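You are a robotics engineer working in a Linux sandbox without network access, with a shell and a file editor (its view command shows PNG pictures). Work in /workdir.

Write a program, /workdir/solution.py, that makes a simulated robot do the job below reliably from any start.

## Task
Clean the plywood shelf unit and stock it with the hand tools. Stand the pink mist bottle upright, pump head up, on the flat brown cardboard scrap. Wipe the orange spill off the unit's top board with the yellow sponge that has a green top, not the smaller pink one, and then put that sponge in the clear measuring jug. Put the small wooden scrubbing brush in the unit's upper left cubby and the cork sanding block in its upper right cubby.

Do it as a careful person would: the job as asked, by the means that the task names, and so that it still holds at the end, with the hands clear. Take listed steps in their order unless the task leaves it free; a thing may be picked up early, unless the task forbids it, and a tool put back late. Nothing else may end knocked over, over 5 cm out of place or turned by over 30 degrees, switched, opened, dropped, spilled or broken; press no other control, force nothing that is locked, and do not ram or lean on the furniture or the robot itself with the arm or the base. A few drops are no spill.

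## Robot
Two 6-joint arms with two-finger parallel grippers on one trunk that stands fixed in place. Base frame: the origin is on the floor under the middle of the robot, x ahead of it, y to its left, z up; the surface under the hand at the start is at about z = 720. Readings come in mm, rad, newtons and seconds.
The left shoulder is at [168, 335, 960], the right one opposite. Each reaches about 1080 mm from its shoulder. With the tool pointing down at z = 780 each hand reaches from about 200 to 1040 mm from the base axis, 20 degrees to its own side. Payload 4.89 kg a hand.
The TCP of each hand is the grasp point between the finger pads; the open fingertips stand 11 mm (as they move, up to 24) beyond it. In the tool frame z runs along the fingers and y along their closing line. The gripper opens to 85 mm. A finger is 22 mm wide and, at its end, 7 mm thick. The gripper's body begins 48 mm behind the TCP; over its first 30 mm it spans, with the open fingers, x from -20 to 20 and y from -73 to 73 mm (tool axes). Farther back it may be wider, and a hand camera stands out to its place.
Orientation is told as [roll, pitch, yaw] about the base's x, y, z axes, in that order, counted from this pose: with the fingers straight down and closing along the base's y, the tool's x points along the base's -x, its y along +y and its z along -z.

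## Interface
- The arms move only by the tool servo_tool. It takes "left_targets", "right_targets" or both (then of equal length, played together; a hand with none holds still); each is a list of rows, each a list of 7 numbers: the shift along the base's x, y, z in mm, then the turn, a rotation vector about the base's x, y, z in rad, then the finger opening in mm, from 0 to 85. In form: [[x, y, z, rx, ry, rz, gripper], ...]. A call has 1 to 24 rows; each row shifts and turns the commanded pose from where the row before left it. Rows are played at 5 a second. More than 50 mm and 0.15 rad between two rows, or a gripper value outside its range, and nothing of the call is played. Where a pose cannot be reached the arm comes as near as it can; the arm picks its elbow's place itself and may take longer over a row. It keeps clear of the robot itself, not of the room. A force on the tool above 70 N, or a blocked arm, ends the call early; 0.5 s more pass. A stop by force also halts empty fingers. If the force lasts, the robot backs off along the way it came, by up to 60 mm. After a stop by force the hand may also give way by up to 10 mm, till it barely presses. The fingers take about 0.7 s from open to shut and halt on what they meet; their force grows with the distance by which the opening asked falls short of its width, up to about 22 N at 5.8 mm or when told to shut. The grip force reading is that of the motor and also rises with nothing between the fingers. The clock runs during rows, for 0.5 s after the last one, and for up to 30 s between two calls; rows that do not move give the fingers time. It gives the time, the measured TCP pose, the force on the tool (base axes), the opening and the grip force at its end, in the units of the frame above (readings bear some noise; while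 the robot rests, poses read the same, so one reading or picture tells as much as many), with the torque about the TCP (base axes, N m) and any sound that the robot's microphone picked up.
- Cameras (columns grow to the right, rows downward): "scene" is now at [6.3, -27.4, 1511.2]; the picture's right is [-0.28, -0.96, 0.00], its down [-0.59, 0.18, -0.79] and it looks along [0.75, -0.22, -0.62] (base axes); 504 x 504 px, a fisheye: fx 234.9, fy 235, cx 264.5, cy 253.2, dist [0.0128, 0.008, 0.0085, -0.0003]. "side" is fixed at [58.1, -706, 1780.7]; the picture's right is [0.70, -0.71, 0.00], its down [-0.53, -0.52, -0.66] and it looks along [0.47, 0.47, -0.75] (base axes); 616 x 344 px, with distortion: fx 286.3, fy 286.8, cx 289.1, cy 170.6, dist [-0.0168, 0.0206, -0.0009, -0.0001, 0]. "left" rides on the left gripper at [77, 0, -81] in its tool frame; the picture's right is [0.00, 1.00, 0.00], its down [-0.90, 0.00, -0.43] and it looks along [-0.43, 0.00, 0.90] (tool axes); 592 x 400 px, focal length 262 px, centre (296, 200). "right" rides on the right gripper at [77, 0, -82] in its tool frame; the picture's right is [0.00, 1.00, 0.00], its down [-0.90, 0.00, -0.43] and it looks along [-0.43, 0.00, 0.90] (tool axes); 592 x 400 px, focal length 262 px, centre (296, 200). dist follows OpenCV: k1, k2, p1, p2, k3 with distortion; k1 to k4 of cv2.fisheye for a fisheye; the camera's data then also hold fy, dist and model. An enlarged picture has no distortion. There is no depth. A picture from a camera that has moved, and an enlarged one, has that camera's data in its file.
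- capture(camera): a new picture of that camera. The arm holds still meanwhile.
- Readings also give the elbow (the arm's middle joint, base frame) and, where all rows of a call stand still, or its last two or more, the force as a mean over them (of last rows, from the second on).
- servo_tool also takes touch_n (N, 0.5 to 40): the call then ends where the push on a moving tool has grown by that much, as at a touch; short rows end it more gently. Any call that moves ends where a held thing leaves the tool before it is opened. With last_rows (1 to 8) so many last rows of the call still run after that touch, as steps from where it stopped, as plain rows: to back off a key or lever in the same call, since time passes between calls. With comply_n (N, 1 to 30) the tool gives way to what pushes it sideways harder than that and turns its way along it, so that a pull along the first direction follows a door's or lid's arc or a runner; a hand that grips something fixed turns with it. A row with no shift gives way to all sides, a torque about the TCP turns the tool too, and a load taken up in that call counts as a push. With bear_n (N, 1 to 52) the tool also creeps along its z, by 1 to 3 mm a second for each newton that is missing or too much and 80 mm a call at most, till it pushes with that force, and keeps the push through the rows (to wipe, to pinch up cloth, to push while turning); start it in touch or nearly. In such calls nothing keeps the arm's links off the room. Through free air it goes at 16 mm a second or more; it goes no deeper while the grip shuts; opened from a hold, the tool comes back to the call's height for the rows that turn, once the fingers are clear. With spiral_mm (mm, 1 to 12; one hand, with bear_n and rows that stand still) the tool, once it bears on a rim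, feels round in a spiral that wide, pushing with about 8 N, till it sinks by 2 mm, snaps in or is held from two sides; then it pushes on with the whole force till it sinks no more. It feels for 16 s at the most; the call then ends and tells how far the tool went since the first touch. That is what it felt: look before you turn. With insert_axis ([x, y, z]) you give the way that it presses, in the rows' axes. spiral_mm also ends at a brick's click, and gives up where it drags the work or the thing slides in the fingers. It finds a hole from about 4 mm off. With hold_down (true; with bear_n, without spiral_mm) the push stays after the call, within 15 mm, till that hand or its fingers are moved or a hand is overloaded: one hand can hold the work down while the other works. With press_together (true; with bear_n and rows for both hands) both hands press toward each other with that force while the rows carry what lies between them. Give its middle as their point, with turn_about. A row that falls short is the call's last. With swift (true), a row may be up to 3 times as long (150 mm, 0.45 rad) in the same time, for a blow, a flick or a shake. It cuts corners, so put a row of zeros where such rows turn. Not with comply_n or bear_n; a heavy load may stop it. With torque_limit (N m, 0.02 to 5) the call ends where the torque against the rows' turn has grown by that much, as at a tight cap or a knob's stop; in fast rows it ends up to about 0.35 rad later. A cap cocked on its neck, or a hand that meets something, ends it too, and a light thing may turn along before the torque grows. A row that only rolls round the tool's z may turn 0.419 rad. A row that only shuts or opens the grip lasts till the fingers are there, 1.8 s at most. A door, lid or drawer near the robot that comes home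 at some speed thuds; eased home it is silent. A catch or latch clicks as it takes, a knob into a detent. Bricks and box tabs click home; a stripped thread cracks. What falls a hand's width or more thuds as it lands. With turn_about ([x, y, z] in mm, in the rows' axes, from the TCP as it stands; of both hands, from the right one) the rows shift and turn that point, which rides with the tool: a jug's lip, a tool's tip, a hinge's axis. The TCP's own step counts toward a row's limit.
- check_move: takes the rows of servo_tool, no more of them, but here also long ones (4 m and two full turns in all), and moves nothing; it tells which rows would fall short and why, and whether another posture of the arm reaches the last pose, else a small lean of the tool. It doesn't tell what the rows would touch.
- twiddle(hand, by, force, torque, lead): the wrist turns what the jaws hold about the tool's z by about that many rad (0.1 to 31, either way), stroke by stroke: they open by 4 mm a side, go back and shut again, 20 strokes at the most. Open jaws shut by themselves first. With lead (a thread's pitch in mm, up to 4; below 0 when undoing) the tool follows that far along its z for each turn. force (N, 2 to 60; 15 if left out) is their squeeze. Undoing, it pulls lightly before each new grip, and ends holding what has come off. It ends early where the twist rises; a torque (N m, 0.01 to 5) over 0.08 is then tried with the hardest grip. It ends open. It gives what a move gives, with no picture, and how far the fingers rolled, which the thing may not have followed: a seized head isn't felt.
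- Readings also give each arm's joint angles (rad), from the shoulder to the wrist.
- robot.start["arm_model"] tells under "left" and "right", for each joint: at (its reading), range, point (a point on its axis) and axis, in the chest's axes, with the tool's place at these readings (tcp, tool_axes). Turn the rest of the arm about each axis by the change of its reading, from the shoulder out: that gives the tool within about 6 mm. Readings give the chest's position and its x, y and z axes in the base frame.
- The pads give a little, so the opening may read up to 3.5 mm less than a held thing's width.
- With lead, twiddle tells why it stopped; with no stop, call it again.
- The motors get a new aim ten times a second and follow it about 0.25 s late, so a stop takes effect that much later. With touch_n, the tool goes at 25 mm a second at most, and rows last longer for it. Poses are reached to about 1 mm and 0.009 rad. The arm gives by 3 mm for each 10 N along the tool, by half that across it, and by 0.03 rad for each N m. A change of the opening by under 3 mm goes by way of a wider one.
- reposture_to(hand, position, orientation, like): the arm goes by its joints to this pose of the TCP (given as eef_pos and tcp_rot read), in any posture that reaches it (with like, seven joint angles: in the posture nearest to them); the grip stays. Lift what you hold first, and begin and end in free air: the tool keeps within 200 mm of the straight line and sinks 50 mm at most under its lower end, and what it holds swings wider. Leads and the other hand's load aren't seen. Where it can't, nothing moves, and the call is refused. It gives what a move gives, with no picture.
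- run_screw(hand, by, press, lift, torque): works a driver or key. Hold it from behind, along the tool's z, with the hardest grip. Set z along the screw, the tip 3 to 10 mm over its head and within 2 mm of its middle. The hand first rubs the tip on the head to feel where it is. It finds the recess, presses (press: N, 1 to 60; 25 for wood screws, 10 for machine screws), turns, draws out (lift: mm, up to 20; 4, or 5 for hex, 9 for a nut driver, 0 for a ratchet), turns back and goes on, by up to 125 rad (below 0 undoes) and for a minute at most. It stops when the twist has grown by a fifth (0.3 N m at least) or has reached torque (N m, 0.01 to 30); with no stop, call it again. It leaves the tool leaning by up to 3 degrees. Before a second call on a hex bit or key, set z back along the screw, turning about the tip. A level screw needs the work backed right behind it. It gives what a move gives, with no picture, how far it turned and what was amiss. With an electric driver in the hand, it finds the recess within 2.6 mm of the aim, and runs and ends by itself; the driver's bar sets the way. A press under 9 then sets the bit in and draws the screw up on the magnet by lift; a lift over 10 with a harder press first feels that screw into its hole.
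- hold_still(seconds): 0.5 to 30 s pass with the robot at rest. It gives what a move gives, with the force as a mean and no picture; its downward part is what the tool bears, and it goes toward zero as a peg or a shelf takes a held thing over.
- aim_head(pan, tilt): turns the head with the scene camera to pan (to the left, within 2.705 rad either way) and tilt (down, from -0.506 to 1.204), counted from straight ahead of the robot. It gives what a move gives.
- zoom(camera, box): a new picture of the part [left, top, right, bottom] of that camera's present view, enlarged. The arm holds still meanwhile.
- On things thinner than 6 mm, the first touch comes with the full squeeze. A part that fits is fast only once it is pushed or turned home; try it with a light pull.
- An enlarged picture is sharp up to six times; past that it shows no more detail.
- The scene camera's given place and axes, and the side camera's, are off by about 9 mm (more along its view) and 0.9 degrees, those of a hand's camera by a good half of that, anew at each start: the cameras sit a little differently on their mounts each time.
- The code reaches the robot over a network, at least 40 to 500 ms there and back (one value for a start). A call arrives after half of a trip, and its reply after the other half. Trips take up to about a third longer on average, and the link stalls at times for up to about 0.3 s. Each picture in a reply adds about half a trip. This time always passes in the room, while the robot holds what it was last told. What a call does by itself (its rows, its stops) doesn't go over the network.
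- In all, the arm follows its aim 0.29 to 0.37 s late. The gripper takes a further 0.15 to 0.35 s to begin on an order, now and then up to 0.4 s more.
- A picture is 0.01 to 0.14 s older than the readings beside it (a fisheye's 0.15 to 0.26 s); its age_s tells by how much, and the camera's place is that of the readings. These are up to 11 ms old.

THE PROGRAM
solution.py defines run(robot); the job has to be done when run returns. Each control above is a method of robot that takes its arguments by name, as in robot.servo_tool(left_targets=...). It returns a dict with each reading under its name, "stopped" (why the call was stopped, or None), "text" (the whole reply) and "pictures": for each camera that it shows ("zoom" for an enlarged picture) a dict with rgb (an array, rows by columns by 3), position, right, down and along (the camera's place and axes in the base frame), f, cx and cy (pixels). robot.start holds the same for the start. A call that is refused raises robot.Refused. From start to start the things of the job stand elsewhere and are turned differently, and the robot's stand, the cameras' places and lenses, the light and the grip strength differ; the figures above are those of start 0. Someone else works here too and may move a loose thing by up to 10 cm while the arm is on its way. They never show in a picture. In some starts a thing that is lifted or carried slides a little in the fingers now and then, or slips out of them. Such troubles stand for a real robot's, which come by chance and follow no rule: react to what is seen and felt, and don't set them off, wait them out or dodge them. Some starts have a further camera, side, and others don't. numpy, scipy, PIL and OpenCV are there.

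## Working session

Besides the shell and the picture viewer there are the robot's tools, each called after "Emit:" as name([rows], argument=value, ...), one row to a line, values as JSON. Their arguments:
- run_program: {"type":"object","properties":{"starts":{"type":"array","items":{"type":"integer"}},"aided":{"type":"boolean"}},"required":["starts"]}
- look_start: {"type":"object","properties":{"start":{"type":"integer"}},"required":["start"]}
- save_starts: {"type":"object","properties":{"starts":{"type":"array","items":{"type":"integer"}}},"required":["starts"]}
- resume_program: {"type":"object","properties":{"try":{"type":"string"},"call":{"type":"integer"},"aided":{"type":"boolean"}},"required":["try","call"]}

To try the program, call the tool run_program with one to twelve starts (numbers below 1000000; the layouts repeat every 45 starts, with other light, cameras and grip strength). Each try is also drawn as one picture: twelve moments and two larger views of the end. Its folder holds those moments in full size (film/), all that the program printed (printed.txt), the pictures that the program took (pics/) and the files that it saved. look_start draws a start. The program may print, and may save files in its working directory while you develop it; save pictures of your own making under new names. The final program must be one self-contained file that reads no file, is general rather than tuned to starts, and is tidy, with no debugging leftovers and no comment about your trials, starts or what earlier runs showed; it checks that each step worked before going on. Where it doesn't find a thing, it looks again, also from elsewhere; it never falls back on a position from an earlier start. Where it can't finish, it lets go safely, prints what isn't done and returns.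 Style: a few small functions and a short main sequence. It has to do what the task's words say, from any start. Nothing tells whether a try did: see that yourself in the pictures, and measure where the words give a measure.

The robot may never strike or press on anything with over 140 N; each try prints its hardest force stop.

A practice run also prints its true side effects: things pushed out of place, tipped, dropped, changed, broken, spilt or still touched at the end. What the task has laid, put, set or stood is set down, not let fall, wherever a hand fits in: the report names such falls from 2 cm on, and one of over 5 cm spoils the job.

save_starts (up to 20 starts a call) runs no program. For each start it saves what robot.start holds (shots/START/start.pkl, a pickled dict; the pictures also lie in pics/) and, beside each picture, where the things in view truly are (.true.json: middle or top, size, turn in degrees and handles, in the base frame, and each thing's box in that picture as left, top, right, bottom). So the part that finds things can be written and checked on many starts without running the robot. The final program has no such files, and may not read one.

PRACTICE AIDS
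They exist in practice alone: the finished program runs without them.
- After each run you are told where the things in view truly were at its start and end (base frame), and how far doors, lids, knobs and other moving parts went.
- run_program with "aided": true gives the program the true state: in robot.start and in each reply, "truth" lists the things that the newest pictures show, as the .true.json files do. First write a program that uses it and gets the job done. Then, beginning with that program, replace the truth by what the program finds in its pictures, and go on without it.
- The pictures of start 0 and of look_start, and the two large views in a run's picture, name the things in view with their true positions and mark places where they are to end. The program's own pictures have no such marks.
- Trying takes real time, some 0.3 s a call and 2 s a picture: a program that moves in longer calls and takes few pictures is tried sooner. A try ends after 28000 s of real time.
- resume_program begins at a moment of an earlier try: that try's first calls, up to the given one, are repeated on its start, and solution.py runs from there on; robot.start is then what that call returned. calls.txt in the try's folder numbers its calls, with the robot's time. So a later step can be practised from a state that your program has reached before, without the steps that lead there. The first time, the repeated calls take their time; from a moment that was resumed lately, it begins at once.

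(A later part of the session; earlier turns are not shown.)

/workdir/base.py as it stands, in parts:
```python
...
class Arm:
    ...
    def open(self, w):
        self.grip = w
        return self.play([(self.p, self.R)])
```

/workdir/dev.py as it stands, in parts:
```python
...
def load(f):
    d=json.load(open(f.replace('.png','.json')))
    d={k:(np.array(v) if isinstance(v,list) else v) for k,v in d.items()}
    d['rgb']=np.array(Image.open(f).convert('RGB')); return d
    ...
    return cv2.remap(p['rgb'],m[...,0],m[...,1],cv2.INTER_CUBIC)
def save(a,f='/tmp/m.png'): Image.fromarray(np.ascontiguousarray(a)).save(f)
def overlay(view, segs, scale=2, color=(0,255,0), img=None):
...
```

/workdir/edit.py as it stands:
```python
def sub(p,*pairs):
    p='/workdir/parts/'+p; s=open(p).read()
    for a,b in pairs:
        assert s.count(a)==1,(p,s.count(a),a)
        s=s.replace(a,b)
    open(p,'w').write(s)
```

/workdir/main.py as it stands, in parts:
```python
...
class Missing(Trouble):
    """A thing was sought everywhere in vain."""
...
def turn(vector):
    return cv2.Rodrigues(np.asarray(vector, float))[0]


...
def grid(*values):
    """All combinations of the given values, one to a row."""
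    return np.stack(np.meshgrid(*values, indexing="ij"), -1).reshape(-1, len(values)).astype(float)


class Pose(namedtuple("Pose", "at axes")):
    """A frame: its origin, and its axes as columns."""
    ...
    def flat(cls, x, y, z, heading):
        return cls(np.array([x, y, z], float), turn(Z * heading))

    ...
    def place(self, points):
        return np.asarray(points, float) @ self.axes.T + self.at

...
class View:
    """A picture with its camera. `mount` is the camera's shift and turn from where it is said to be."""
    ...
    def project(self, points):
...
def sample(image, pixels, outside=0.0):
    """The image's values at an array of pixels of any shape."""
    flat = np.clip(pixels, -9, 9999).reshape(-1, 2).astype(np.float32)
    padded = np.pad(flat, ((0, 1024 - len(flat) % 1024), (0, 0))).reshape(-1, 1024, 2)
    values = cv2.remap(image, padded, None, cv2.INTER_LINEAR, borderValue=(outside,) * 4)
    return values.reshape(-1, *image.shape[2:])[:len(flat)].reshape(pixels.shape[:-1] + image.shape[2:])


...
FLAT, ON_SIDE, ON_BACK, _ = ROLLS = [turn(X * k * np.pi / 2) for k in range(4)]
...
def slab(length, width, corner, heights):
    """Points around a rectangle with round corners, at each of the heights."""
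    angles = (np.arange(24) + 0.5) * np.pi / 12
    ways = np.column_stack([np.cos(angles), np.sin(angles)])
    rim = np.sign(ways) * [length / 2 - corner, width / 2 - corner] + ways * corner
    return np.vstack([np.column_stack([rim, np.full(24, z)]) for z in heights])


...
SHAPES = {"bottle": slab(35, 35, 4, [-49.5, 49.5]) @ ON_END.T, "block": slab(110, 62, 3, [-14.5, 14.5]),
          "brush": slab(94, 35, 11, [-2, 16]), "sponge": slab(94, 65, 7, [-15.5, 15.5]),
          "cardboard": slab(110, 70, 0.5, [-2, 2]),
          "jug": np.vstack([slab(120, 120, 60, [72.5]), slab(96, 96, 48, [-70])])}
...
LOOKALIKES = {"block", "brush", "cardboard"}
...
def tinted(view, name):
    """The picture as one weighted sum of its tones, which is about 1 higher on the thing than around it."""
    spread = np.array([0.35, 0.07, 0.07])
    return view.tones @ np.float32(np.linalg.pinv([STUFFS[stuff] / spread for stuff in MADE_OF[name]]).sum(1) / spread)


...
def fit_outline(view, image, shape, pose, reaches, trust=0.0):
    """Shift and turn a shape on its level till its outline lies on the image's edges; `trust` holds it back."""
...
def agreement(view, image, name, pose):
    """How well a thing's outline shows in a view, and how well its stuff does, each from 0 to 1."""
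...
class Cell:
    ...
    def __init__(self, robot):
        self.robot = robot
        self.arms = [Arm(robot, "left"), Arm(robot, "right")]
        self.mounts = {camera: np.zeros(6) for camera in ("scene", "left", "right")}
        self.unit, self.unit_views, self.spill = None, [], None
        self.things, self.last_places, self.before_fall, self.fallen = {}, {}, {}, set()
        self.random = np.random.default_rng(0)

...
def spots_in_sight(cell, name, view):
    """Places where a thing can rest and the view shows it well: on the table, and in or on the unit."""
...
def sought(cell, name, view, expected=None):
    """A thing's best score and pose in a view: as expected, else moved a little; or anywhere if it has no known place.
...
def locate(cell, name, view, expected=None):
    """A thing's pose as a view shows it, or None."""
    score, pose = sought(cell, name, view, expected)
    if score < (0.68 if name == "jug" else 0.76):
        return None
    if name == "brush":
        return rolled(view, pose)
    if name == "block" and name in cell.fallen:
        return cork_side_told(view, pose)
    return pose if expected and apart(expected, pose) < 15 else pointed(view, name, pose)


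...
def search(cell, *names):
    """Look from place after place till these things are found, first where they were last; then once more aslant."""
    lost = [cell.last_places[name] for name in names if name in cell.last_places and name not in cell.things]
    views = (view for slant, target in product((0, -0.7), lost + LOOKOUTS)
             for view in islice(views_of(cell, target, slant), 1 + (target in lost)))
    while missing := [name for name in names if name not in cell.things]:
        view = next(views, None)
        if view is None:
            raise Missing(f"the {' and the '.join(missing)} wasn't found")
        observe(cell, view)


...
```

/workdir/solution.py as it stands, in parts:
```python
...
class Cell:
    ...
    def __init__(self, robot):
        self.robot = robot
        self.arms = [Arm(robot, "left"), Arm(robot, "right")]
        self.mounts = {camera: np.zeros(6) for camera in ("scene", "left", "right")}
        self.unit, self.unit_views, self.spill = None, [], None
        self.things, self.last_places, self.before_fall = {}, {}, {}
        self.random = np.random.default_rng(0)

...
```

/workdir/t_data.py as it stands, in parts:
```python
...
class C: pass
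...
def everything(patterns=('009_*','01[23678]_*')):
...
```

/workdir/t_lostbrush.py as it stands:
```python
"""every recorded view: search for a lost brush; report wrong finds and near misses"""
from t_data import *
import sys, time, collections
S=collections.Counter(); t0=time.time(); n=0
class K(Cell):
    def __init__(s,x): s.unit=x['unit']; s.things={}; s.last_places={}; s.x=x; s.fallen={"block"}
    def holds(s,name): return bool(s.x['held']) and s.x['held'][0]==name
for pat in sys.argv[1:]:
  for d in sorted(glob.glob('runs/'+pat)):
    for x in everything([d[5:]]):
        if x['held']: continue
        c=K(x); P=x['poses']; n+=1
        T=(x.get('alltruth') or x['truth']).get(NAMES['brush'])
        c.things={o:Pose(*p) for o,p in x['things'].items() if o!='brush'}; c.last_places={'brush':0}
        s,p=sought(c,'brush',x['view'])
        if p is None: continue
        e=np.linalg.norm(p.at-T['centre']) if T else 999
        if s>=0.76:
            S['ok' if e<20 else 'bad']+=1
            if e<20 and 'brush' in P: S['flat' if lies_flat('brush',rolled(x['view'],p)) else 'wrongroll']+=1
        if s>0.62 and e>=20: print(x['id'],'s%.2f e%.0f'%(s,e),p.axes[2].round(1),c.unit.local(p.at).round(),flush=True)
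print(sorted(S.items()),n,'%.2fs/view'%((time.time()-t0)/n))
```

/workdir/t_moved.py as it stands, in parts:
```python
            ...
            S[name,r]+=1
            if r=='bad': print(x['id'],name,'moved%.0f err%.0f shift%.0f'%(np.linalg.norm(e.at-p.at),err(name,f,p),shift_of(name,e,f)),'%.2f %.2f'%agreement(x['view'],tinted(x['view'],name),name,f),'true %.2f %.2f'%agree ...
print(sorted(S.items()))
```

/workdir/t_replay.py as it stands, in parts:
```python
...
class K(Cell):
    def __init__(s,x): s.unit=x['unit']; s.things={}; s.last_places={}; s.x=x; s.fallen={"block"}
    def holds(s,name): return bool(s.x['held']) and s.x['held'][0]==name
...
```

```bash
cd /workdir; cp good_039.py solution.py; grep -v bottle /tmp/k.txt; tail -1 /tmp/k.txt; for d in runs/041_*; do echo == $d; grep -E "block|PRINT|SABO|touch_down|stopped" $d/log.txt | cut -c1-150 | tail -45; done
```

```text
known 034/102:22 brush e175 s0.85 1.00 [-272.  120.  737.]
known 028/66:24 brush e164 s1.00 1.00 [-218.  115.  737.]
[(('known', 'block', 'ok'), 1111), (('known', 'bottle', 'bad'), 11), (('known', 'bottle', 'ok'), 1115), (('known', 'brush', 'bad'), 2), (('known', 'brush', 'ok'), 1093), (('known', 'cardboard', 'ok'), 1165), (('known', 'jug', 'ok'), 1165), (('known', 'sponge', 'ok'), 459)] 1165 0.17s/view
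== runs/041_start150
 43  96s grasp block left lean49 -> True 62mm 24N
 44 100s    INHAND block [-5, 1, -23] tilt+19 z881
 46 106s    INHAND block [-1, 0, -26] tilt+18 z1005
 50 127s touch_down after 36mm 62mm NO TOUCH
 50 127s SABOTAGE FAILED the block met nothing to rest on
 62 178s    INHAND block [4, 1, -20] tilt-1 z735
 63 180s touch_down after 1mm 62mm 
 70 192s locate #12 block shift3 s1.00,1.0 err[-1, 0, 1] 0deg tilt0
 72 198s locate #13 block shift2 s0.96,1.0 err[0, -1, 1] 0deg tilt0
 75 208s grasp block left lean49 -> True 62mm 24N
 76 211s    INHAND block [-1, 0, -3] tilt-0 z902
 82 238s touch_down after 24mm 62mm 
 84 244s SABOTAGED block
 87 251s locate #16 block new s1.00,1.0 err[0, 0, 0] 0deg tilt180
 92 263s locate #17 block shift2 s1.00,1.0 err[2, -2, 0] 0deg tilt180
 94 269s locate #18 block shift1 s0.97,1.0 err[2, -2, 0] 0deg tilt180
 97 278s grasp block left lean49 -> True 62mm 24N
 98 282s    INHAND block [-4, 0, -1] tilt+179 z902
100 289s    INHAND block [-3, 0, -6] tilt+125 z1056
104 304s touch_down after 4mm 62mm 
110 319s locate #21 block shift2 s0.84,1.0 err[1, 1, 1] 0deg tilt180
110 319s achieve block True
113 322s locate #22 block shift142 s0.84,1.0 err[1, 1, 1] 0deg tilt180
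118 334s locate #23 block shift1 s0.94,1.0 err[2, 1, 1] 0deg tilt180
120 339s locate #24 block shift1 s0.85,1.0 err[2, 1, 1] 0deg tilt180
123 348s grasp block left lean120o -> True 66mm 22N
124 351s    INHAND block [52, -2, 81] tilt+1 z964
124 351s     stopped in row 9 (left hand): the held thing left the tool; the commanded pose is now the measured one 
124 351s PRINT Trouble: withdrawing the hand: stopped in row 9 (left hand): the held thing left the tool; the commanded pose is now the measured one
131 364s locate #26 block new s0.84,1.0 err[-2, -3, 0] 0deg tilt180
135 371s locate #27 block shift2 s0.76,1.0 err[-1, -2, 0] 0deg tilt180
137 377s locate #28 block shift3 s0.72,1.0 err[1, -1, 0] 0deg tilt180
140 386s grasp block left lean49 -> True 62mm 24N
141 389s    INHAND block [0, 0, -3] tilt+180 z1099
146 405s touch_down after 9mm 62mm 
152 419s locate #31 block shift143 s0.88,1.0 err[1, 1, 0] 0deg tilt180
157 431s locate #32 block shift2 s0.96,1.0 err[2, 2, 0] 0deg tilt180
159 436s locate #33 block shift0 s0.88,1.0 err[3, 2, 0] 0deg tilt180
162 445s grasp block left lean120o -> True 66mm 23N
163 449s    INHAND block [-3, 0, 2] tilt+0 z1076
165 454s    INHAND block [158, -209, 53] tilt+50 z751
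165 454s     heard: thud / stopped in row 19 (left hand): the held thing left the tool; the commanded pose is now the measured one 
165 454s PRINT Trouble: the left arm didn't arrive (stopped in row 19 (left hand): the held thing left the tool; the commanded pose is now the measure
166 456s    INHAND block [156, -210, 58] tilt+50 z751
264 680s PRINT Trouble: the block wasn't found
== runs/041_start153
 30  51s locate #4 block new s1.00,1.0 err[1, 0, 0] 0deg tilt0
 39  68s locate #6 block shift2 s0.79,1.0 err[-1, 1, 0] 0deg tilt0
 41  74s locate #7 block shift2 s0.81,1.0 err[-2, 2, 0] 0deg tilt0
 44  81s grasp block right lean49 -> True 62mm 42N
 45  84s    INHAND block [-2, 0, -3] tilt+4 z905
 51 108s    INHAND block [1, 0, 3] tilt+17 z765
 51 108s touch_down after 25mm 62mm 
 53 113s SABOTAGED block
 56 117s locate #10 block new s1.00,1.0 err[0, 2, 0] 0deg tilt180
 60 125s locate #11 block shift3 s0.97,1.0 err[-2, 4, 0] 0deg tilt180
 62 131s locate #12 block shift1 s0.86,1.0 err[-3, 4, 0] 0deg tilt180
 65 139s grasp block right lean130o -> True 62mm 42N
 66 142s    INHAND block [-3, 0, 1] tilt-1 z906
 71 162s    INHAND block [2, 0, -3] tilt+3 z790
 72 165s touch_down after 16mm 62mm 
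 77 175s locate #15 block new s1.00,1.0 err[-1, 1, 0] 0deg tilt0
 81 183s locate #16 block shift2 s0.98,1.0 err[-2, 3, 0] 0deg tilt0
 83 189s locate #17 block shift0 s0.92,1.0 err[-2, 3, 0] 0deg tilt0
 86 197s grasp block right lean49 -> True 62mm 42N
 87 200s    INHAND block [-4, 0, 1] tilt-0 z905
 93 220s touch_down after 12mm 62mm 
 99 233s locate #20 block shift2 s0.84,1.0 err[1, 1, 0] 0deg tilt0
 99 233s achieve block True
== runs/041_start154
 30  59s locate #4 block new s1.00,1.0 err[1, 0, 0] 0deg tilt0
 41  82s locate #6 block shift2 s0.94,1.0 err[-1, -1, 0] 0deg tilt0
 43  88s locate #7 block shift2 s0.79,1.0 err[-1, -3, 0] 0deg tilt0
 46  97s grasp block left lean49 -> True 62mm 20N
 47 100s    INHAND block [-3, 0, 0] tilt-0 z904
 49 107s    INHAND block [0, 0, -3] tilt+2 z994
 53 125s touch_down after 23mm 62mm 
 55 130s SABOTAGED block
 58 136s locate #10 block new s1.00,1.0 err[2, 0, 0] 0deg tilt180
 62 145s locate #11 block shift2 s1.00,1.0 err[0, 0, 0] 0deg tilt180
 64 151s locate #12 block shift1 s1.00,1.0 err[0, -1, 0] 0deg tilt180
 67 160s grasp block left lean130 -> True 62mm 20N
 68 163s    INHAND block [-4, 0, 21] tilt-21 z884
 74 187s touch_down after 17mm 62mm 
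 80 201s locate #15 block new s1.00,1.0 err[1, 0, 0] 0deg tilt0
 86 216s locate #16 block shift1 s1.00,1.0 err[1, 1, 0] 0deg tilt0
 88 221s locate #17 block shift1 s1.00,1.0 err[0, 2, 0] 0deg tilt0
 91 230s grasp block right lean0 -> True 62mm 21N
 92 234s    INHAND block [0, -1, -1] tilt+1 z924
 97 249s touch_down after 19mm 62mm 
105 268s locate #20 block shift3 s0.99,1.0 err[-1, -2, 0] 0deg tilt0
107 274s locate #21 block shift0 s0.78,1.0 err[-1, -2, 0] 0deg tilt0
110 283s grasp block left lean49 -> True 62mm 20N
111 286s    INHAND block [-3, 0, 0] tilt-0 z907
114 295s    INHAND block [5, 13, -268] tilt-0 z735
114 295s     heard: thud / stopped in row 7 (left hand): the held thing left the tool; the commanded pose is now the measured one 
114 295s PRINT Trouble: the left arm didn't arrive (stopped in row 7 (left hand): the held thing left the tool; the commanded pose is now the measured
122 312s locate #23 block new s1.00,1.0 err[0, 1, 0] 0deg tilt0
126 319s locate #24 block shift3 s1.00,1.0 err[2, 0, 0] 0deg tilt0
128 325s locate #25 block shift0 s0.92,1.0 err[2, 0, 0] 0deg tilt0
131 334s grasp block right lean49 -> True 62mm 21N
132 337s    INHAND block [-3, 0, -1] tilt-0 z902
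137 353s touch_down after 13mm 62mm 
143 367s locate #28 block shift1 s0.86,1.0 err[3, 1, 0] 0deg tilt0
143 367s achieve block True
```

```bash
cd /workdir; cat > /tmp/s.py <<'E'
import sys; sys.path.insert(0,'/workdir')
from t_data import *
from PIL import Image
tiles=[]
for i,x in enumerate(everything(['041_start150'])):
    if x['n']<166: continue
    at=np.array([466,446,751.]); v=x['view']; px=v.project(at)
    c=C(); c.unit=x['unit']; c.things={o:Pose(*p) for o,p in x['things'].items()}; c.last_places={'block':0}
    sp=spots_in_sight(c,'block',v)
    if not(20<px[0]<570 and 20<px[1]<380) or not len(sp) or np.linalg.norm(sp-at,axis=1).min()>40: continue
    s,p=sought(c,'block',v)
    tp=Pose(at,turn(Z*np.radians(-7))@ON_SIDE)
    print(x['id'],'s%.2f'%s,p and (p.at.round(),p.axes[2].round()),'true %.2f %.2f'%agreement(v,tinted(v,'block'),'block',tp),{k:q.at.round().tolist() for k,q in c.things.items() if k in LOOKALIKES})
    im=v.rgb.astype(np.uint8).copy()
    for k,q in c.things.items():
        if k in LOOKALIKES: cv2.polylines(im,[cv2.convexHull(v.project(q.place(SHAPES[k])).astype(np.int32))],True,(0,255,255),1)
    im=cv2.copyMakeBorder(im,70,70,70,70,0); X0,Y0=np.round(px).astype(int)+70
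    t=cv2.resize(im[Y0-65:Y0+65,X0-65:X0+65],(260,260),interpolation=cv2.INTER_CUBIC); cv2.putText(t,x['id'],(5,15),0,0.5,(255,255,0)); tiles.append(t)
tiles=tiles[:15]; tiles+=[tiles[0]*0]*(-len(tiles)%5)
Image.fromarray(np.vstack([np.hstack(tiles[i:i+5]) for i in range(0,len(tiles),5)])).save('/tmp/m.png')
E
OMP_NUM_THREADS=1 python -W ignore /tmp/s.py | head -24; tail -22 runs/041_start150/log.txt | cut -c1-140
```

```text
041/150:35 s0.59 (array([465., 446., 735.]), array([0., 0., 1.])) true 0.62 1.00 {'brush': [481.0, 397.0, 737.0], 'cardboard': [354.0, 503.0, 722.0]}
041/150:36 s0.59 (array([466., 446., 751.]), array([0., 1., 0.])) true 0.75 1.00 {'brush': [481.0, 397.0, 737.0], 'cardboard': [354.0, 503.0, 722.0]}
041/150:37 s0.55 (array([482., 443., 735.]), array([0., 0., 1.])) true 0.55 1.00 {'brush': [481.0, 397.0, 737.0], 'cardboard': [354.0, 503.0, 722.0]}
041/150:38 s0.51 (array([466., 443., 735.]), array([0., 0., 1.])) true 0.20 1.00 {'brush': [481.0, 397.0, 737.0], 'cardboard': [354.0, 503.0, 722.0]}
041/150:40 s0.58 (array([468., 444., 735.]), array([0., 0., 1.])) true 0.39 1.00 {'brush': [481.0, 397.0, 737.0], 'cardboard': [354.0, 503.0, 722.0]}
041/150:45 s0.74 (array([468., 447., 735.]), array([0., 0., 1.])) true 0.25 0.00 {'brush': [481.0, 397.0, 737.0], 'cardboard': [354.0, 503.0, 722.0]}
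041/150:46 s0.44 (array([465., 444., 735.]), array([0., 0., 1.])) true 0.15 1.00 {'brush': [481.0, 397.0, 737.0], 'cardboard': [354.0, 503.0, 722.0]}
041/150:47 s0.69 (array([469., 448., 735.]), array([0., 0., 1.])) true 0.20 0.00 {'brush': [481.0, 397.0, 737.0], 'cardboard': [354.0, 503.0, 722.0]}
041/150:48 s0.61 (array([466., 445., 751.]), array([0., 1., 0.])) true 0.75 1.00 {'brush': [481.0, 397.0, 737.0], 'cardboard': [354.0, 503.0, 722.0]}
041/150:49 s0.71 (array([480., 439., 735.]), array([0., 0., 1.])) true 0.43 0.10 {'brush': [481.0, 397.0, 737.0], 'cardboard': [354.0, 503.0, 722.0]}
041/150:52 s0.63 (array([468., 446., 735.]), array([0., 0., 1.])) true 0.49 1.00 {'brush': [481.0, 397.0, 737.0], 'cardboard': [354.0, 503.0, 722.0]}
041/150:57 s0.73 (array([471., 445., 735.]), array([0., 0., 1.])) true 0.25 0.00 {'brush': [481.0, 397.0, 737.0], 'cardboard': [354.0, 503.0, 722.0]}
041/150:59 s0.59 (array([465., 446., 735.]), array([0., 0., 1.])) true 0.62 1.00 {'brush': [481.0, 397.0, 737.0], 'cardboard': [354.0, 503.0, 722.0]}
041/150:60 s0.61 (array([466., 445., 751.]), array([0., 1., 0.])) true 0.75 1.00 {'brush': [481.0, 397.0, 737.0], 'cardboard': [354.0, 503.0, 722.0]}
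041/150:61 s0.57 (array([466., 444., 751.]), array([0., 1., 0.])) true 0.56 1.00 {'brush': [481.0, 397.0, 737.0], 'cardboard': [354.0, 503.0, 722.0]}
041/150:62 s0.51 (array([464., 443., 735.]), array([0., 0., 1.])) true 0.22 1.00 {'brush': [481.0, 397.0, 737.0], 'cardboard': [354.0, 503.0, 722.0]}
041/150:64 s0.56 (array([468., 444., 735.]), array([0., 0., 1.])) true 0.40 1.00 {'brush': [481.0, 397.0, 737.0], 'cardboard': [354.0, 503.0, 722.0]}
041/150:69 s0.72 (array([468., 447., 735.]), array([0., 0., 1.])) true 0.24 0.00 {'brush': [481.0, 397.0, 737.0], 'cardboard': [354.0, 503.0, 722.0]}
041/150:70 s0.45 (array([465., 444., 735.]), array([0., 0., 1.])) true 0.16 1.00 {'brush': [481.0, 397.0, 737.0], 'cardboard': [354.0, 503.0, 722.0]}
041/150:71 s0.70 (array([469., 448., 735.]), array([0., 0., 1.])) true 0.20 0.00 {'brush': [481.0, 397.0, 737.0], 'cardboard': [354.0, 503.0, 722.0]}
041/150:72 s0.61 (array([466., 445., 751.]), array([0., 1., 0.])) true 0.75 1.00 {'brush': [481.0, 397.0, 737.0], 'cardboard': [354.0, 503.0, 722.0]}
041/150:73 s0.71 (array([474., 440., 735.]), array([0., 0., 1.])) true 0.41 0.10 {'brush': [481.0, 397.0, 737.0], 'cardboard': [354.0, 503.0, 722.0]}
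120 339s locate #24 block shift1 s0.85,1.0 err[2, 1, 1] 0deg tilt180
123 348s grasp block left lean120o -> True 66mm 22N
124 351s    INHAND block [52, -2, 81] tilt+1 z964
124 351s     stopped in row 9 (left hand): the held thing left the tool; the commanded pose is now the measured one 
124 351s PRINT Trouble: withdrawing the hand: stopped in row 9 (left hand): the held thing left the tool; the commanded pose is now the meas
131 364s locate #26 block new s0.84,1.0 err[-2, -3, 0] 0deg tilt180
135 371s locate #27 block shift2 s0.76,1.0 err[-1, -2, 0] 0deg tilt180
135 371s locate #27 bottle new s0.81,1.0 err[2, -2, 0] 0deg tilt90
137 377s locate #28 block shift3 s0.72,1.0 err[1, -1, 0] 0deg tilt180
140 386s grasp block left lean49 -> True 62mm 24N
141 389s    INHAND block [0, 0, -3] tilt+180 z1099
146 405s touch_down after 9mm 62mm 
152 419s locate #31 block shift143 s0.88,1.0 err[1, 1, 0] 0deg tilt180
157 431s locate #32 block shift2 s0.96,1.0 err[2, 2, 0] 0deg tilt180
159 436s locate #33 block shift0 s0.88,1.0 err[3, 2, 0] 0deg tilt180
162 445s grasp block left lean120o -> True 66mm 23N
163 449s    INHAND block [-3, 0, 2] tilt+0 z1076
165 454s    INHAND block [158, -209, 53] tilt+50 z751
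165 454s     heard: thud / stopped in row 19 (left hand): the held thing left the tool; the commanded pose is now the measured one 
165 454s PRINT Trouble: the left arm didn't arrive (stopped in row 19 (left hand): the held thing left the tool; the commanded pose is now t
166 456s    INHAND block [156, -210, 58] tilt+50 z751
264 680s PRINT Trouble: the block wasn't found
```

View /tmp/m.png

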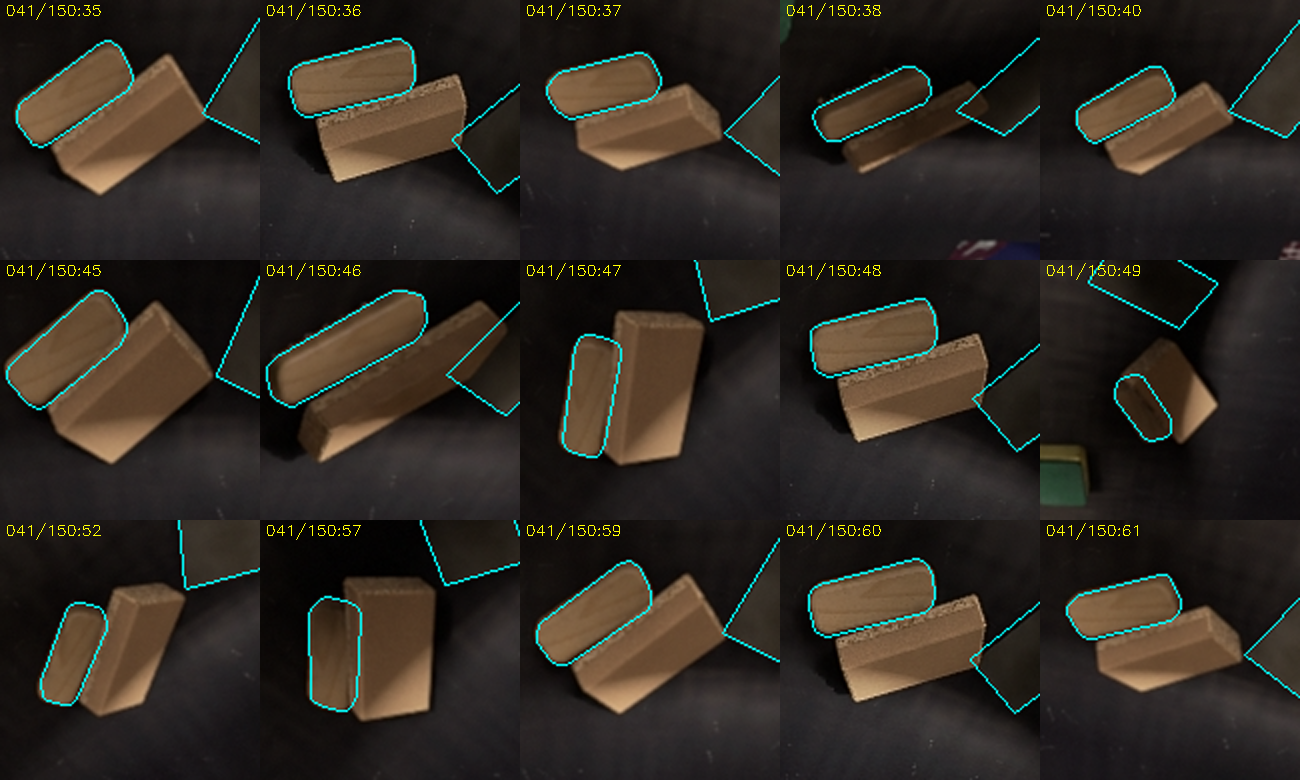

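```bash
cd /workdir; cat exp_res.py; cat > /tmp/e.py <<'E'
from edit import sub
sub('50_cell.py',('self.things, self.last_places, self.before_fall, self.fallen = {}, {}, {}, set()',
'''self.things, self.last_places, self.before_fall = {}, {}, {}
        self.fallen, self.elusive = set(), set()'''))
sub('60_seeing.py',('''    """A thing's pose as a view shows it, or None."""''','''    """A thing's pose as a view shows it, or None. One that was sought in vain may lie askew, and need fit less well."""'''),
('''    if score < (0.68 if name == "jug" else 0.76):''','''    if score < (0.68 if name == "jug" else 0.76) - 0.1 * (name in cell.elusive):'''),
('''            raise Missing(''','''            cell.elusive.update(missing)
            raise Missing('''))
E
PYTHONPATH=. python /tmp/e.py; ./build.sh; awk 'length>120' main.py; sed -i 's/s.fallen={"block"}/s.fallen={"block"}; s.elusive=set()/' t_replay.py t_lostbrush.py
```

```text
"""resume with the state that a recorded run had at one of its pictures"""
import sys,pickle; sys.path.insert(0,'/workdir')
import main
from main import *
RUN,IDX,GOAL='029_start91',59,4
def run(robot):
    r=pickle.load(open(f'/workdir/runs/{RUN}/rec.pkl','rb')); x=r['rec'][IDX]
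    cell=Cell(robot); cell.unit=Pose(*r['unit']); cell.mounts.update(r['mounts'])
    cell.things={k:Pose(*p) for k,p in x['things'].items()}
    if x['held']:
        arm=cell.arms[x['cam']=='right']; name=x['held'][0]
        arm.held=name,min(GRIPS[name],key=lambda g:apart(g,Pose(*x['held'][1]))); arm.grip=0
    print(achieve(cell,*list(STEPS.values())[GOAL]))
    for arm in cell.arms: cell.travel(arm,REST)
```

```bash
cd /workdir; python - <<'E'
import pickle
r=pickle.load(open('runs/041_start150/rec.pkl','rb')); print([(i,x['n'],x['cam']) for i,x in enumerate(r['rec'])][33:38])
E
sed -n 166,176p runs/041_start150/calls.txt | tr '\n' ';'
sed -e "s/^RUN,IDX,GOAL=.*/RUN,IDX,GOAL='041_start150',35,4/" -e "s/^    print(achieve/    cell.fallen={'block'}; cell.elusive={'block'}; cell.last_places['block']=(-300,0,TABLE)\n    print(achieve/" exp_res.py > solution.py; cat solution.py | tail -4
```

```text
[(33, 159, 'left'), (34, 161, 'left'), (35, 171, 'left'), (36, 176, 'right'), (37, 181, 'left')]
166 456.0 s servo_tool;167 458.9 s servo_tool;168 460.6 s servo_tool;169 461.1 s check_move;170 464.2 s servo_tool;171 464.6 s capture;172 466.3 s check_move;173 470.0 s servo_tool;174 470.4 s check_move;175 476.0 s servo_tool;176 476.3 s capture;        arm.held=name,min(GRIPS[name],key=lambda g:apart(g,Pose(*x['held'][1]))); arm.grip=0
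    cell.fallen={'block'}; cell.elusive={'block'}; cell.last_places['block']=(-300,0,TABLE)
    print(achieve(cell,*list(STEPS.values())[GOAL]))
    for arm in cell.arms: cell.travel(arm,REST)
```

Emit:
resume_program(try="041_start150", call=171)

```text
start 150: the program ran to its end; ended at 785 s after 119 calls; force stops 0; side effects: sponge was laid on the spill, not wiped over it; picture: runs/042_start150/film.png
truly, at the start (base frame, mm): mist bottle middle [663.0, 778.0, 966.0], turned -46.0 degrees; cardboard scrap middle [353.0, 504.0, 722.0], turned 21.0 degrees; sponge middle [525.0, 220.0, 736.0]; measuring jug middle [683.0, -10.0, 792.0], turned -119.0 degrees; small scrubbing brush middle [480.0, 397.0, 737.0], turned -13.0 degrees; upper left cubby top [744.0, 797.0, 949.0], turned -45.0 degrees; sanding block middle [602.0, 336.0, 735.0], turned 108.0 degrees; upper right cubby top [888.0, 654.0, 949.0], turned -45.0 degrees
truly, at the end (base frame, mm): mist bottle middle [663.0, 778.0, 966.0], turned -46.0 degrees; cardboard scrap middle [353.0, 504.0, 722.0], turned 21.0 degrees; sponge middle [525.0, 220.0, 736.0]; measuring jug middle [683.0, -10.0, 792.0], turned -119.0 degrees; small scrubbing brush middle [480.0, 395.0, 737.0], turned -13.0 degrees; upper left cubby top [744.0, 797.0, 949.0], turned -45.0 degrees; sanding block middle [841.0, 606.0, 964.0], turned -135.0 degrees; upper right cubby top [888.0, 654.0, 949.0], turned -45.0 degrees
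truly, parts that move: mist button slides from 0 (shut) to 5 (open) mm: -0 at the start, -0 to -0 on the way, -0 at the end; plywood drawer slides from 0 (shut) to 190 (open) mm: 0 at the start, 0 to 0 on the way, 0 at the end
True
```

```bash
cd /workdir; cp main.py solution.py
```

```text
(no output)
```

Emit:
run_program(starts=[151,152,155,156,157,158])

```text
start 151: the program ran to its end; ended at 419 s after 181 calls; force stops 0; side effects: none; picture: runs/043_start151/film.png
truly, at the start (base frame, mm): mist bottle middle [628.0, 813.0, 966.0], turned -46.0 degrees; cardboard scrap middle [111.0, 694.0, 722.0], turned -126.0 degrees; sponge middle [689.0, 372.0, 736.0]; measuring jug middle [685.0, -24.0, 792.0], turned -85.0 degrees; small scrubbing brush middle [371.0, 421.0, 737.0], turned 84.0 degrees; upper left cubby top [709.0, 832.0, 949.0], turned -45.0 degrees; sanding block middle [502.0, 371.0, 735.0], turned -145.0 degrees; upper right cubby top [853.0, 689.0, 949.0], turned -45.0 degrees
truly, at the end (base frame, mm): mist bottle middle [111.0, 694.0, 778.0], turned -101.0 degrees; cardboard scrap middle [111.0, 694.0, 722.0], turned -126.0 degrees; sponge middle [684.0, -10.0, 771.0]; measuring jug middle [685.0, -24.0, 792.0], turned -84.0 degrees; small scrubbing brush middle [655.0, 777.0, 966.0], turned 46.0 degrees; upper left cubby top [709.0, 832.0, 949.0], turned -45.0 degrees; sanding block middle [805.0, 640.0, 964.0], turned -135.0 degrees; upper right cubby top [853.0, 689.0, 949.0], turned -45.0 degrees
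truly, parts that move: mist button slides from 0 (shut) to 5 (open) mm: -0 at the start, -0 to -0 on the way, -0 at the end; plywood drawer slides from 0 (shut) to 190 (open) mm: 0 at the start, 0 to 0 on the way, 0 at the end; spray cleaner trigger turns from 0 (shut) to 20 (open) degrees: -0 at the start, -0 to -0 on the way, -0 at the end
The job is done.

start 152: the program ran to its end; ended at 720 s after 287 calls; force stops 0; side effects: none; picture: runs/043_start152/film.png
truly, at the start (base frame, mm): mist bottle middle [969.0, 131.0, 966.0], turned -91.0 degrees; cardboard scrap middle [634.0, 80.0, 722.0], turned 46.0 degrees; sponge middle [637.0, -31.0, 736.0]; measuring jug middle [439.0, -247.0, 792.0], turned -54.0 degrees; small scrubbing brush middle [495.0, 128.0, 737.0], turned -125.0 degrees; upper left cubby top [1040.0, 87.0, 949.0], turned -90.0 degrees; sanding block middle [483.0, -76.0, 735.0], turned 170.0 degrees; upper right cubby top [1040.0, -116.0, 949.0], turned -90.0 degrees
truly, at the end (base frame, mm): mist bottle middle [635.0, 80.0, 778.0], turned 59.0 degrees; cardboard scrap middle [634.0, 80.0, 722.0], turned 46.0 degrees; sponge middle [421.0, -241.0, 771.0]; measuring jug middle [439.0, -247.0, 792.0], turned -54.0 degrees; small scrubbing brush middle [965.0, 88.0, 966.0], turned 0.0 degrees; upper left cubby top [1040.0, 87.0, 949.0], turned -90.0 degrees; sanding block middle [978.0, -108.0, 964.0], turned 1.0 degrees; upper right cubby top [1040.0, -116.0, 949.0], turned -90.0 degrees
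truly, parts that move: mist button slides from 0 (shut) to 5 (open) mm: -0 at the start, -0 to -0 on the way, -0 at the end; plywood drawer slides from 0 (shut) to 190 (open) mm: 0 at the start, 0 to 0 on the way, 0 at the end
Trouble: withdrawing the hand: stopped in row 13 (left hand): the held thing left the tool; the commanded pose is now the measured one
Trouble: the fingers didn't close on the brush as planned
Trouble: the right arm didn't arrive (stopped in row 19 (right hand): the held thing left the tool; the commanded pose is now the measured one)
The job is done.

start 155: the program ran to its end; ended at 445 s after 177 calls; force stops 0; side effects: none; picture: runs/043_start155/film.png
truly, at the start (base frame, mm): mist bottle middle [663.0, 707.0, 966.0], turned -46.0 degrees; cardboard scrap middle [298.0, 588.0, 722.0], turned -127.0 degrees; sponge middle [713.0, 227.0, 736.0]; measuring jug middle [576.0, 58.0, 792.0], turned 11.0 degrees; small scrubbing brush middle [336.0, 335.0, 737.0], turned 148.0 degrees; upper left cubby top [744.0, 727.0, 949.0], turned -45.0 degrees; sanding block middle [556.0, 289.0, 735.0], turned -48.0 degrees; upper right cubby top [888.0, 583.0, 949.0], turned -45.0 degrees
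truly, at the end (base frame, mm): mist bottle middle [290.0, 604.0, 778.0], turned -146.0 degrees; cardboard scrap middle [298.0, 588.0, 722.0], turned -127.0 degrees; sponge middle [558.0, 57.0, 771.0]; measuring jug middle [576.0, 58.0, 792.0], turned 11.0 degrees; small scrubbing brush middle [690.0, 672.0, 966.0], turned 45.0 degrees; upper left cubby top [744.0, 727.0, 949.0], turned -45.0 degrees; sanding block middle [843.0, 537.0, 964.0], turned -135.0 degrees; upper right cubby top [888.0, 583.0, 949.0], turned -45.0 degrees
truly, parts that move: mist button slides from 0 (shut) to 5 (open) mm: -0 at the start, -0 to -0 on the way, -0 at the end; plywood drawer slides from 0 (shut) to 190 (open) mm: 0 at the start, 0 to 0 on the way, 0 at the end
The job is done.

start 156: the program ran to its end; ended at 511 s after 197 calls; force stops 0; side effects: none; picture: runs/043_start156/film.png
truly, at the start (base frame, mm): mist bottle middle [869.0, 331.0, 966.0], turned -91.0 degrees; cardboard scrap middle [363.0, 593.0, 722.0], turned -103.0 degrees; sponge middle [297.0, 62.0, 736.0]; measuring jug middle [420.0, -241.0, 792.0], turned 116.0 degrees; small scrubbing brush middle [570.0, 282.0, 737.0], turned 105.0 degrees; upper left cubby top [940.0, 287.0, 949.0], turned -90.0 degrees; sanding block middle [462.0, 136.0, 735.0], turned 82.0 degrees; upper right cubby top [940.0, 84.0, 949.0], turned -90.0 degrees
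truly, at the end (base frame, mm): mist bottle middle [362.0, 594.0, 778.0], turned 180.0 degrees; cardboard scrap middle [363.0, 593.0, 722.0], turned -103.0 degrees; sponge middle [419.0, -248.0, 771.0]; measuring jug middle [420.0, -241.0, 792.0], turned 116.0 degrees; small scrubbing brush middle [864.0, 288.0, 966.0], turned 0.0 degrees; upper left cubby top [940.0, 287.0, 949.0], turned -90.0 degrees; sanding block middle [870.0, 83.0, 964.0], turned 0.0 degrees; upper right cubby top [940.0, 84.0, 949.0], turned -90.0 degrees
truly, parts that move: mist button slides from 0 (shut) to 5 (open) mm: -0 at the start, -0 to -0 on the way, -0 at the end; plywood drawer slides from 0 (shut) to 190 (open) mm: 0 at the start, 0 to 0 on the way, 0 at the end; spray cleaner trigger turns from 0 (shut) to 20 (open) degrees: -0 at the start, -0 to -0 on the way, -0 at the end
The job is done.

start 157: the program ran to its end; ended at 1585 s after 712 calls; force stops 0; side effects: none; picture: runs/043_start157/film.png
truly, at the start (base frame, mm): mist bottle middle [869.0, 331.0, 966.0], turned -91.0 degrees; cardboard scrap middle [398.0, 445.0, 722.0], turned 17.0 degrees; sponge middle [514.0, 183.0, 736.0]; measuring jug middle [374.0, -303.0, 792.0], turned -148.0 degrees; small scrubbing brush middle [298.0, 279.0, 737.0], turned 99.0 degrees; upper left cubby top [940.0, 287.0, 949.0], turned -90.0 degrees; sanding block middle [319.0, 98.0, 735.0], turned 34.0 degrees; upper right cubby top [940.0, 84.0, 949.0], turned -90.0 degrees
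truly, at the end (base frame, mm): mist bottle middle [621.0, 354.0, 737.0], turned -86.0 degrees; cardboard scrap middle [398.0, 445.0, 722.0], turned 17.0 degrees; sponge middle [385.0, -307.0, 773.0]; measuring jug middle [374.0, -303.0, 792.0], turned -148.0 degrees; small scrubbing brush middle [865.0, 287.0, 966.0], turned 180.0 degrees; upper left cubby top [940.0, 287.0, 949.0], turned -90.0 degrees; sanding block middle [871.0, 83.0, 964.0], turned 1.0 degrees; upper right cubby top [940.0, 84.0, 949.0], turned -90.0 degrees
truly, parts that move: mist button slides from 0 (shut) to 5 (open) mm: -0 at the start, -0 to -0 on the way, -0 at the end; plywood drawer slides from 0 (shut) to 190 (open) mm: 0 at the start, 0 to 0 on the way, 0 at the end; spray cleaner trigger turns from 0 (shut) to 20 (open) degrees: -0 at the start, -0 to -0 on the way, -0 at the end
Trouble: the left arm didn't arrive (stopped in row 11 (left hand): the held thing left the tool; the commanded pose is now the measured one)
Trouble: the bottle wasn't found
Trouble: the bottle wasn't found
Trouble: withdrawing the hand: stopped in row 12 (left hand): the held thing left the tool; the commanded pose is now the measured one
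Trouble: the block has left the fingers
Trouble: withdrawing the hand: stopped in row 13 (left hand): the held thing left the tool; the commanded pose is now the measured one
Trouble: withdrawing the hand: stopped in row 8 (left hand): the held thing left the tool; the commanded pose is now the measured one
Trouble: the bottle wasn't found
Trouble: the bottle wasn't found
Not done: the mist bottle stands on the cardboard

start 158: the program ran to its end; ended at 591 s after 231 calls; force stops 0; side effects: none; picture: runs/043_start158/film.png
truly, at the start (base frame, mm): mist bottle middle [663.0, 637.0, 966.0], turned -46.0 degrees; cardboard scrap middle [381.0, 320.0, 722.0], turned -129.0 degrees; sponge middle [631.0, -41.0, 736.0]; measuring jug middle [721.0, -152.0, 792.0], turned -137.0 degrees; small scrubbing brush middle [500.0, 212.0, 737.0], turned -47.0 degrees; upper left cubby top [744.0, 656.0, 949.0], turned -45.0 degrees; sanding block middle [660.0, 95.0, 735.0], turned -27.0 degrees; upper right cubby top [888.0, 512.0, 949.0], turned -45.0 degrees
truly, at the end (base frame, mm): mist bottle middle [382.0, 321.0, 778.0], turned 132.0 degrees; cardboard scrap middle [381.0, 320.0, 722.0], turned -129.0 degrees; sponge middle [728.0, -139.0, 771.0]; measuring jug middle [721.0, -152.0, 792.0], turned -137.0 degrees; small scrubbing brush middle [690.0, 602.0, 966.0], turned -134.0 degrees; upper left cubby top [744.0, 656.0, 949.0], turned -45.0 degrees; sanding block middle [841.0, 466.0, 964.0], turned -135.0 degrees; upper right cubby top [888.0, 512.0, 949.0], turned -45.0 degrees
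truly, parts that move: mist button slides from 0 (shut) to 5 (open) mm: -0 at the start, -0 to -0 on the way, -0 at the end; plywood drawer slides from 0 (shut) to 190 (open) mm: 0 at the start, 0 to 0 on the way, 0 at the end; spray cleaner trigger turns from 0 (shut) to 20 (open) degrees: -0 at the start, -0 to -0 on the way, -0 at the end
The job is done.
```

```bash
cd /workdir; cp solution.py good_043.py; cmp main.py solution.py && echo same
```

```text
same
```

```bash
cd /workdir; cat > /tmp/s.py <<'E'
import sys, glob; sys.path.insert(0,'/workdir')
from main import *
from dev import load
from PIL import Image
class C: pass
c=C(); c.unit=Pose.flat(800,187,0,0); c.last_places={'bottle':0}
c.things={'cardboard':Pose.flat(398,445,722,np.radians(17)),'brush':Pose.flat(298,279,737,np.radians(99)),'block':Pose.flat(319,98,735,np.radians(34)),'sponge':Pose.flat(514,183,736,0)}
at=np.array([621,354,737.]); tiles=[]
for f in sorted(glob.glob('runs/043_start157/pics/*_left.png')+glob.glob('runs/043_start157/pics/*_right.png')):
    n=int(f.split('/')[-1][:3]) if f.split('/')[-1][3]=='_' else 9999
    if not 62<n<260: continue
    v=View(load(f),np.zeros(6)); px=v.project(at); sp=spots_in_sight(c,'bottle',v)
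    if not(20<px[0]<570 and 20<px[1]<380) or not len(sp) or np.linalg.norm(sp-at,axis=1).min()>40: continue
    s,p=sought(c,'bottle',v); im=tinted(v,'bottle')
    tp=fit_outline(v,im,SHAPES['bottle'],Pose.flat(*at,np.radians(4)),(16,10,6,3))
    inside=sample(v.tones,v.project(tp.place(grid([-30,0,30],[-6,6],[10])))).mean(0); around=np.median(sample(v.tones,v.project(tp.place(slab(150,80,30,[-17])))),axis=0)
    print(n,'s%.2f'%s,p and p.at.round(),'true %.2f %.2f'%agreement(v,im,'bottle',tp),tp.at.round(),(inside-around).round(2))
    im=cv2.copyMakeBorder(v.rgb.astype(np.uint8),70,70,70,70,0); X0,Y0=np.round(px).astype(int)+70
    t=cv2.resize(im[Y0-65:Y0+65,X0-65:X0+65],(260,260),interpolation=cv2.INTER_CUBIC); cv2.putText(t,str(n),(5,15),0,0.5,(255,255,0)); tiles.append(t)
tiles=tiles[:15]; tiles+=[tiles[0]*0]*(-len(tiles)%5)
Image.fromarray(np.vstack([np.hstack(tiles[i:i+5]) for i in range(0,len(tiles),5)])).save('/tmp/m.png')
E
OMP_NUM_THREADS=1 python -W ignore /tmp/s.py | head -24
```

```text
96 s0.41 [686. 357. 738.] true 0.74 0.31 [639. 347. 737.] [ 2.4   0.07 -0.08]
102 s0.36 [682. 524. 738.] true 0.72 0.37 [620. 361. 737.] [ 2.2   0.01 -0.12]
108 s0.43 [660. 362. 738.] true 0.74 0.38 [631. 349. 737.] [ 2.45  0.07 -0.09]
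125 s0.49 [629. 346. 738.] true 0.73 0.69 [627. 346. 737.] [ 2.15  0.09 -0.15]
130 s0.45 [651. 348. 770.] true 0.59 1.00 [621. 355. 737.] [ 3.02  0.09 -0.1 ]
138 s0.52 [626. 353. 738.] true 0.52 1.00 [626. 353. 737.] [ 1.72  0.06 -0.14]
149 s0.26 [595. 348. 738.] true 0.74 0.22 [635. 347. 737.] [ 2.32  0.08 -0.07]
155 s0.57 [623. 359. 738.] true 0.71 0.68 [624. 360. 737.] [ 1.9   0.04 -0.14]
160 s0.47 [628. 350. 738.] true 0.71 0.68 [628. 350. 737.] [ 2.38  0.06 -0.08]
166 s0.36 [669. 603. 770.] true 0.63 0.44 [619. 359. 737.] [ 2.02  0.01 -0.13]
172 s0.63 [628. 352. 738.] true 0.77 0.80 [628. 351. 737.] [ 2.34  0.05 -0.11]
189 s0.35 [683. 336. 738.] true 0.70 0.26 [635. 350. 737.] [ 2.39  0.07 -0.08]
212 s0.45 [624. 349. 738.] true 0.71 0.63 [624. 349. 737.] [ 2.41  0.04 -0.09]
225 s0.35 [685. 341. 738.] true 0.76 0.31 [639. 347. 737.] [ 2.42  0.07 -0.07]
230 s0.34 [660. 598. 770.] true 0.66 0.41 [619. 359. 737.] [ 2.06  0.   -0.13]
236 s0.47 [643. 349. 738.] true 0.76 0.48 [631. 349. 737.] [ 2.48  0.06 -0.1 ]
252 s0.47 [631. 346. 738.] true 0.71 0.61 [627. 346. 737.] [ 2.18  0.08 -0.13]
256 s0.62 [644. 362. 738.] true 0.66 1.00 [618. 355. 737.] [ 2.59  0.13 -0.1 ]
```

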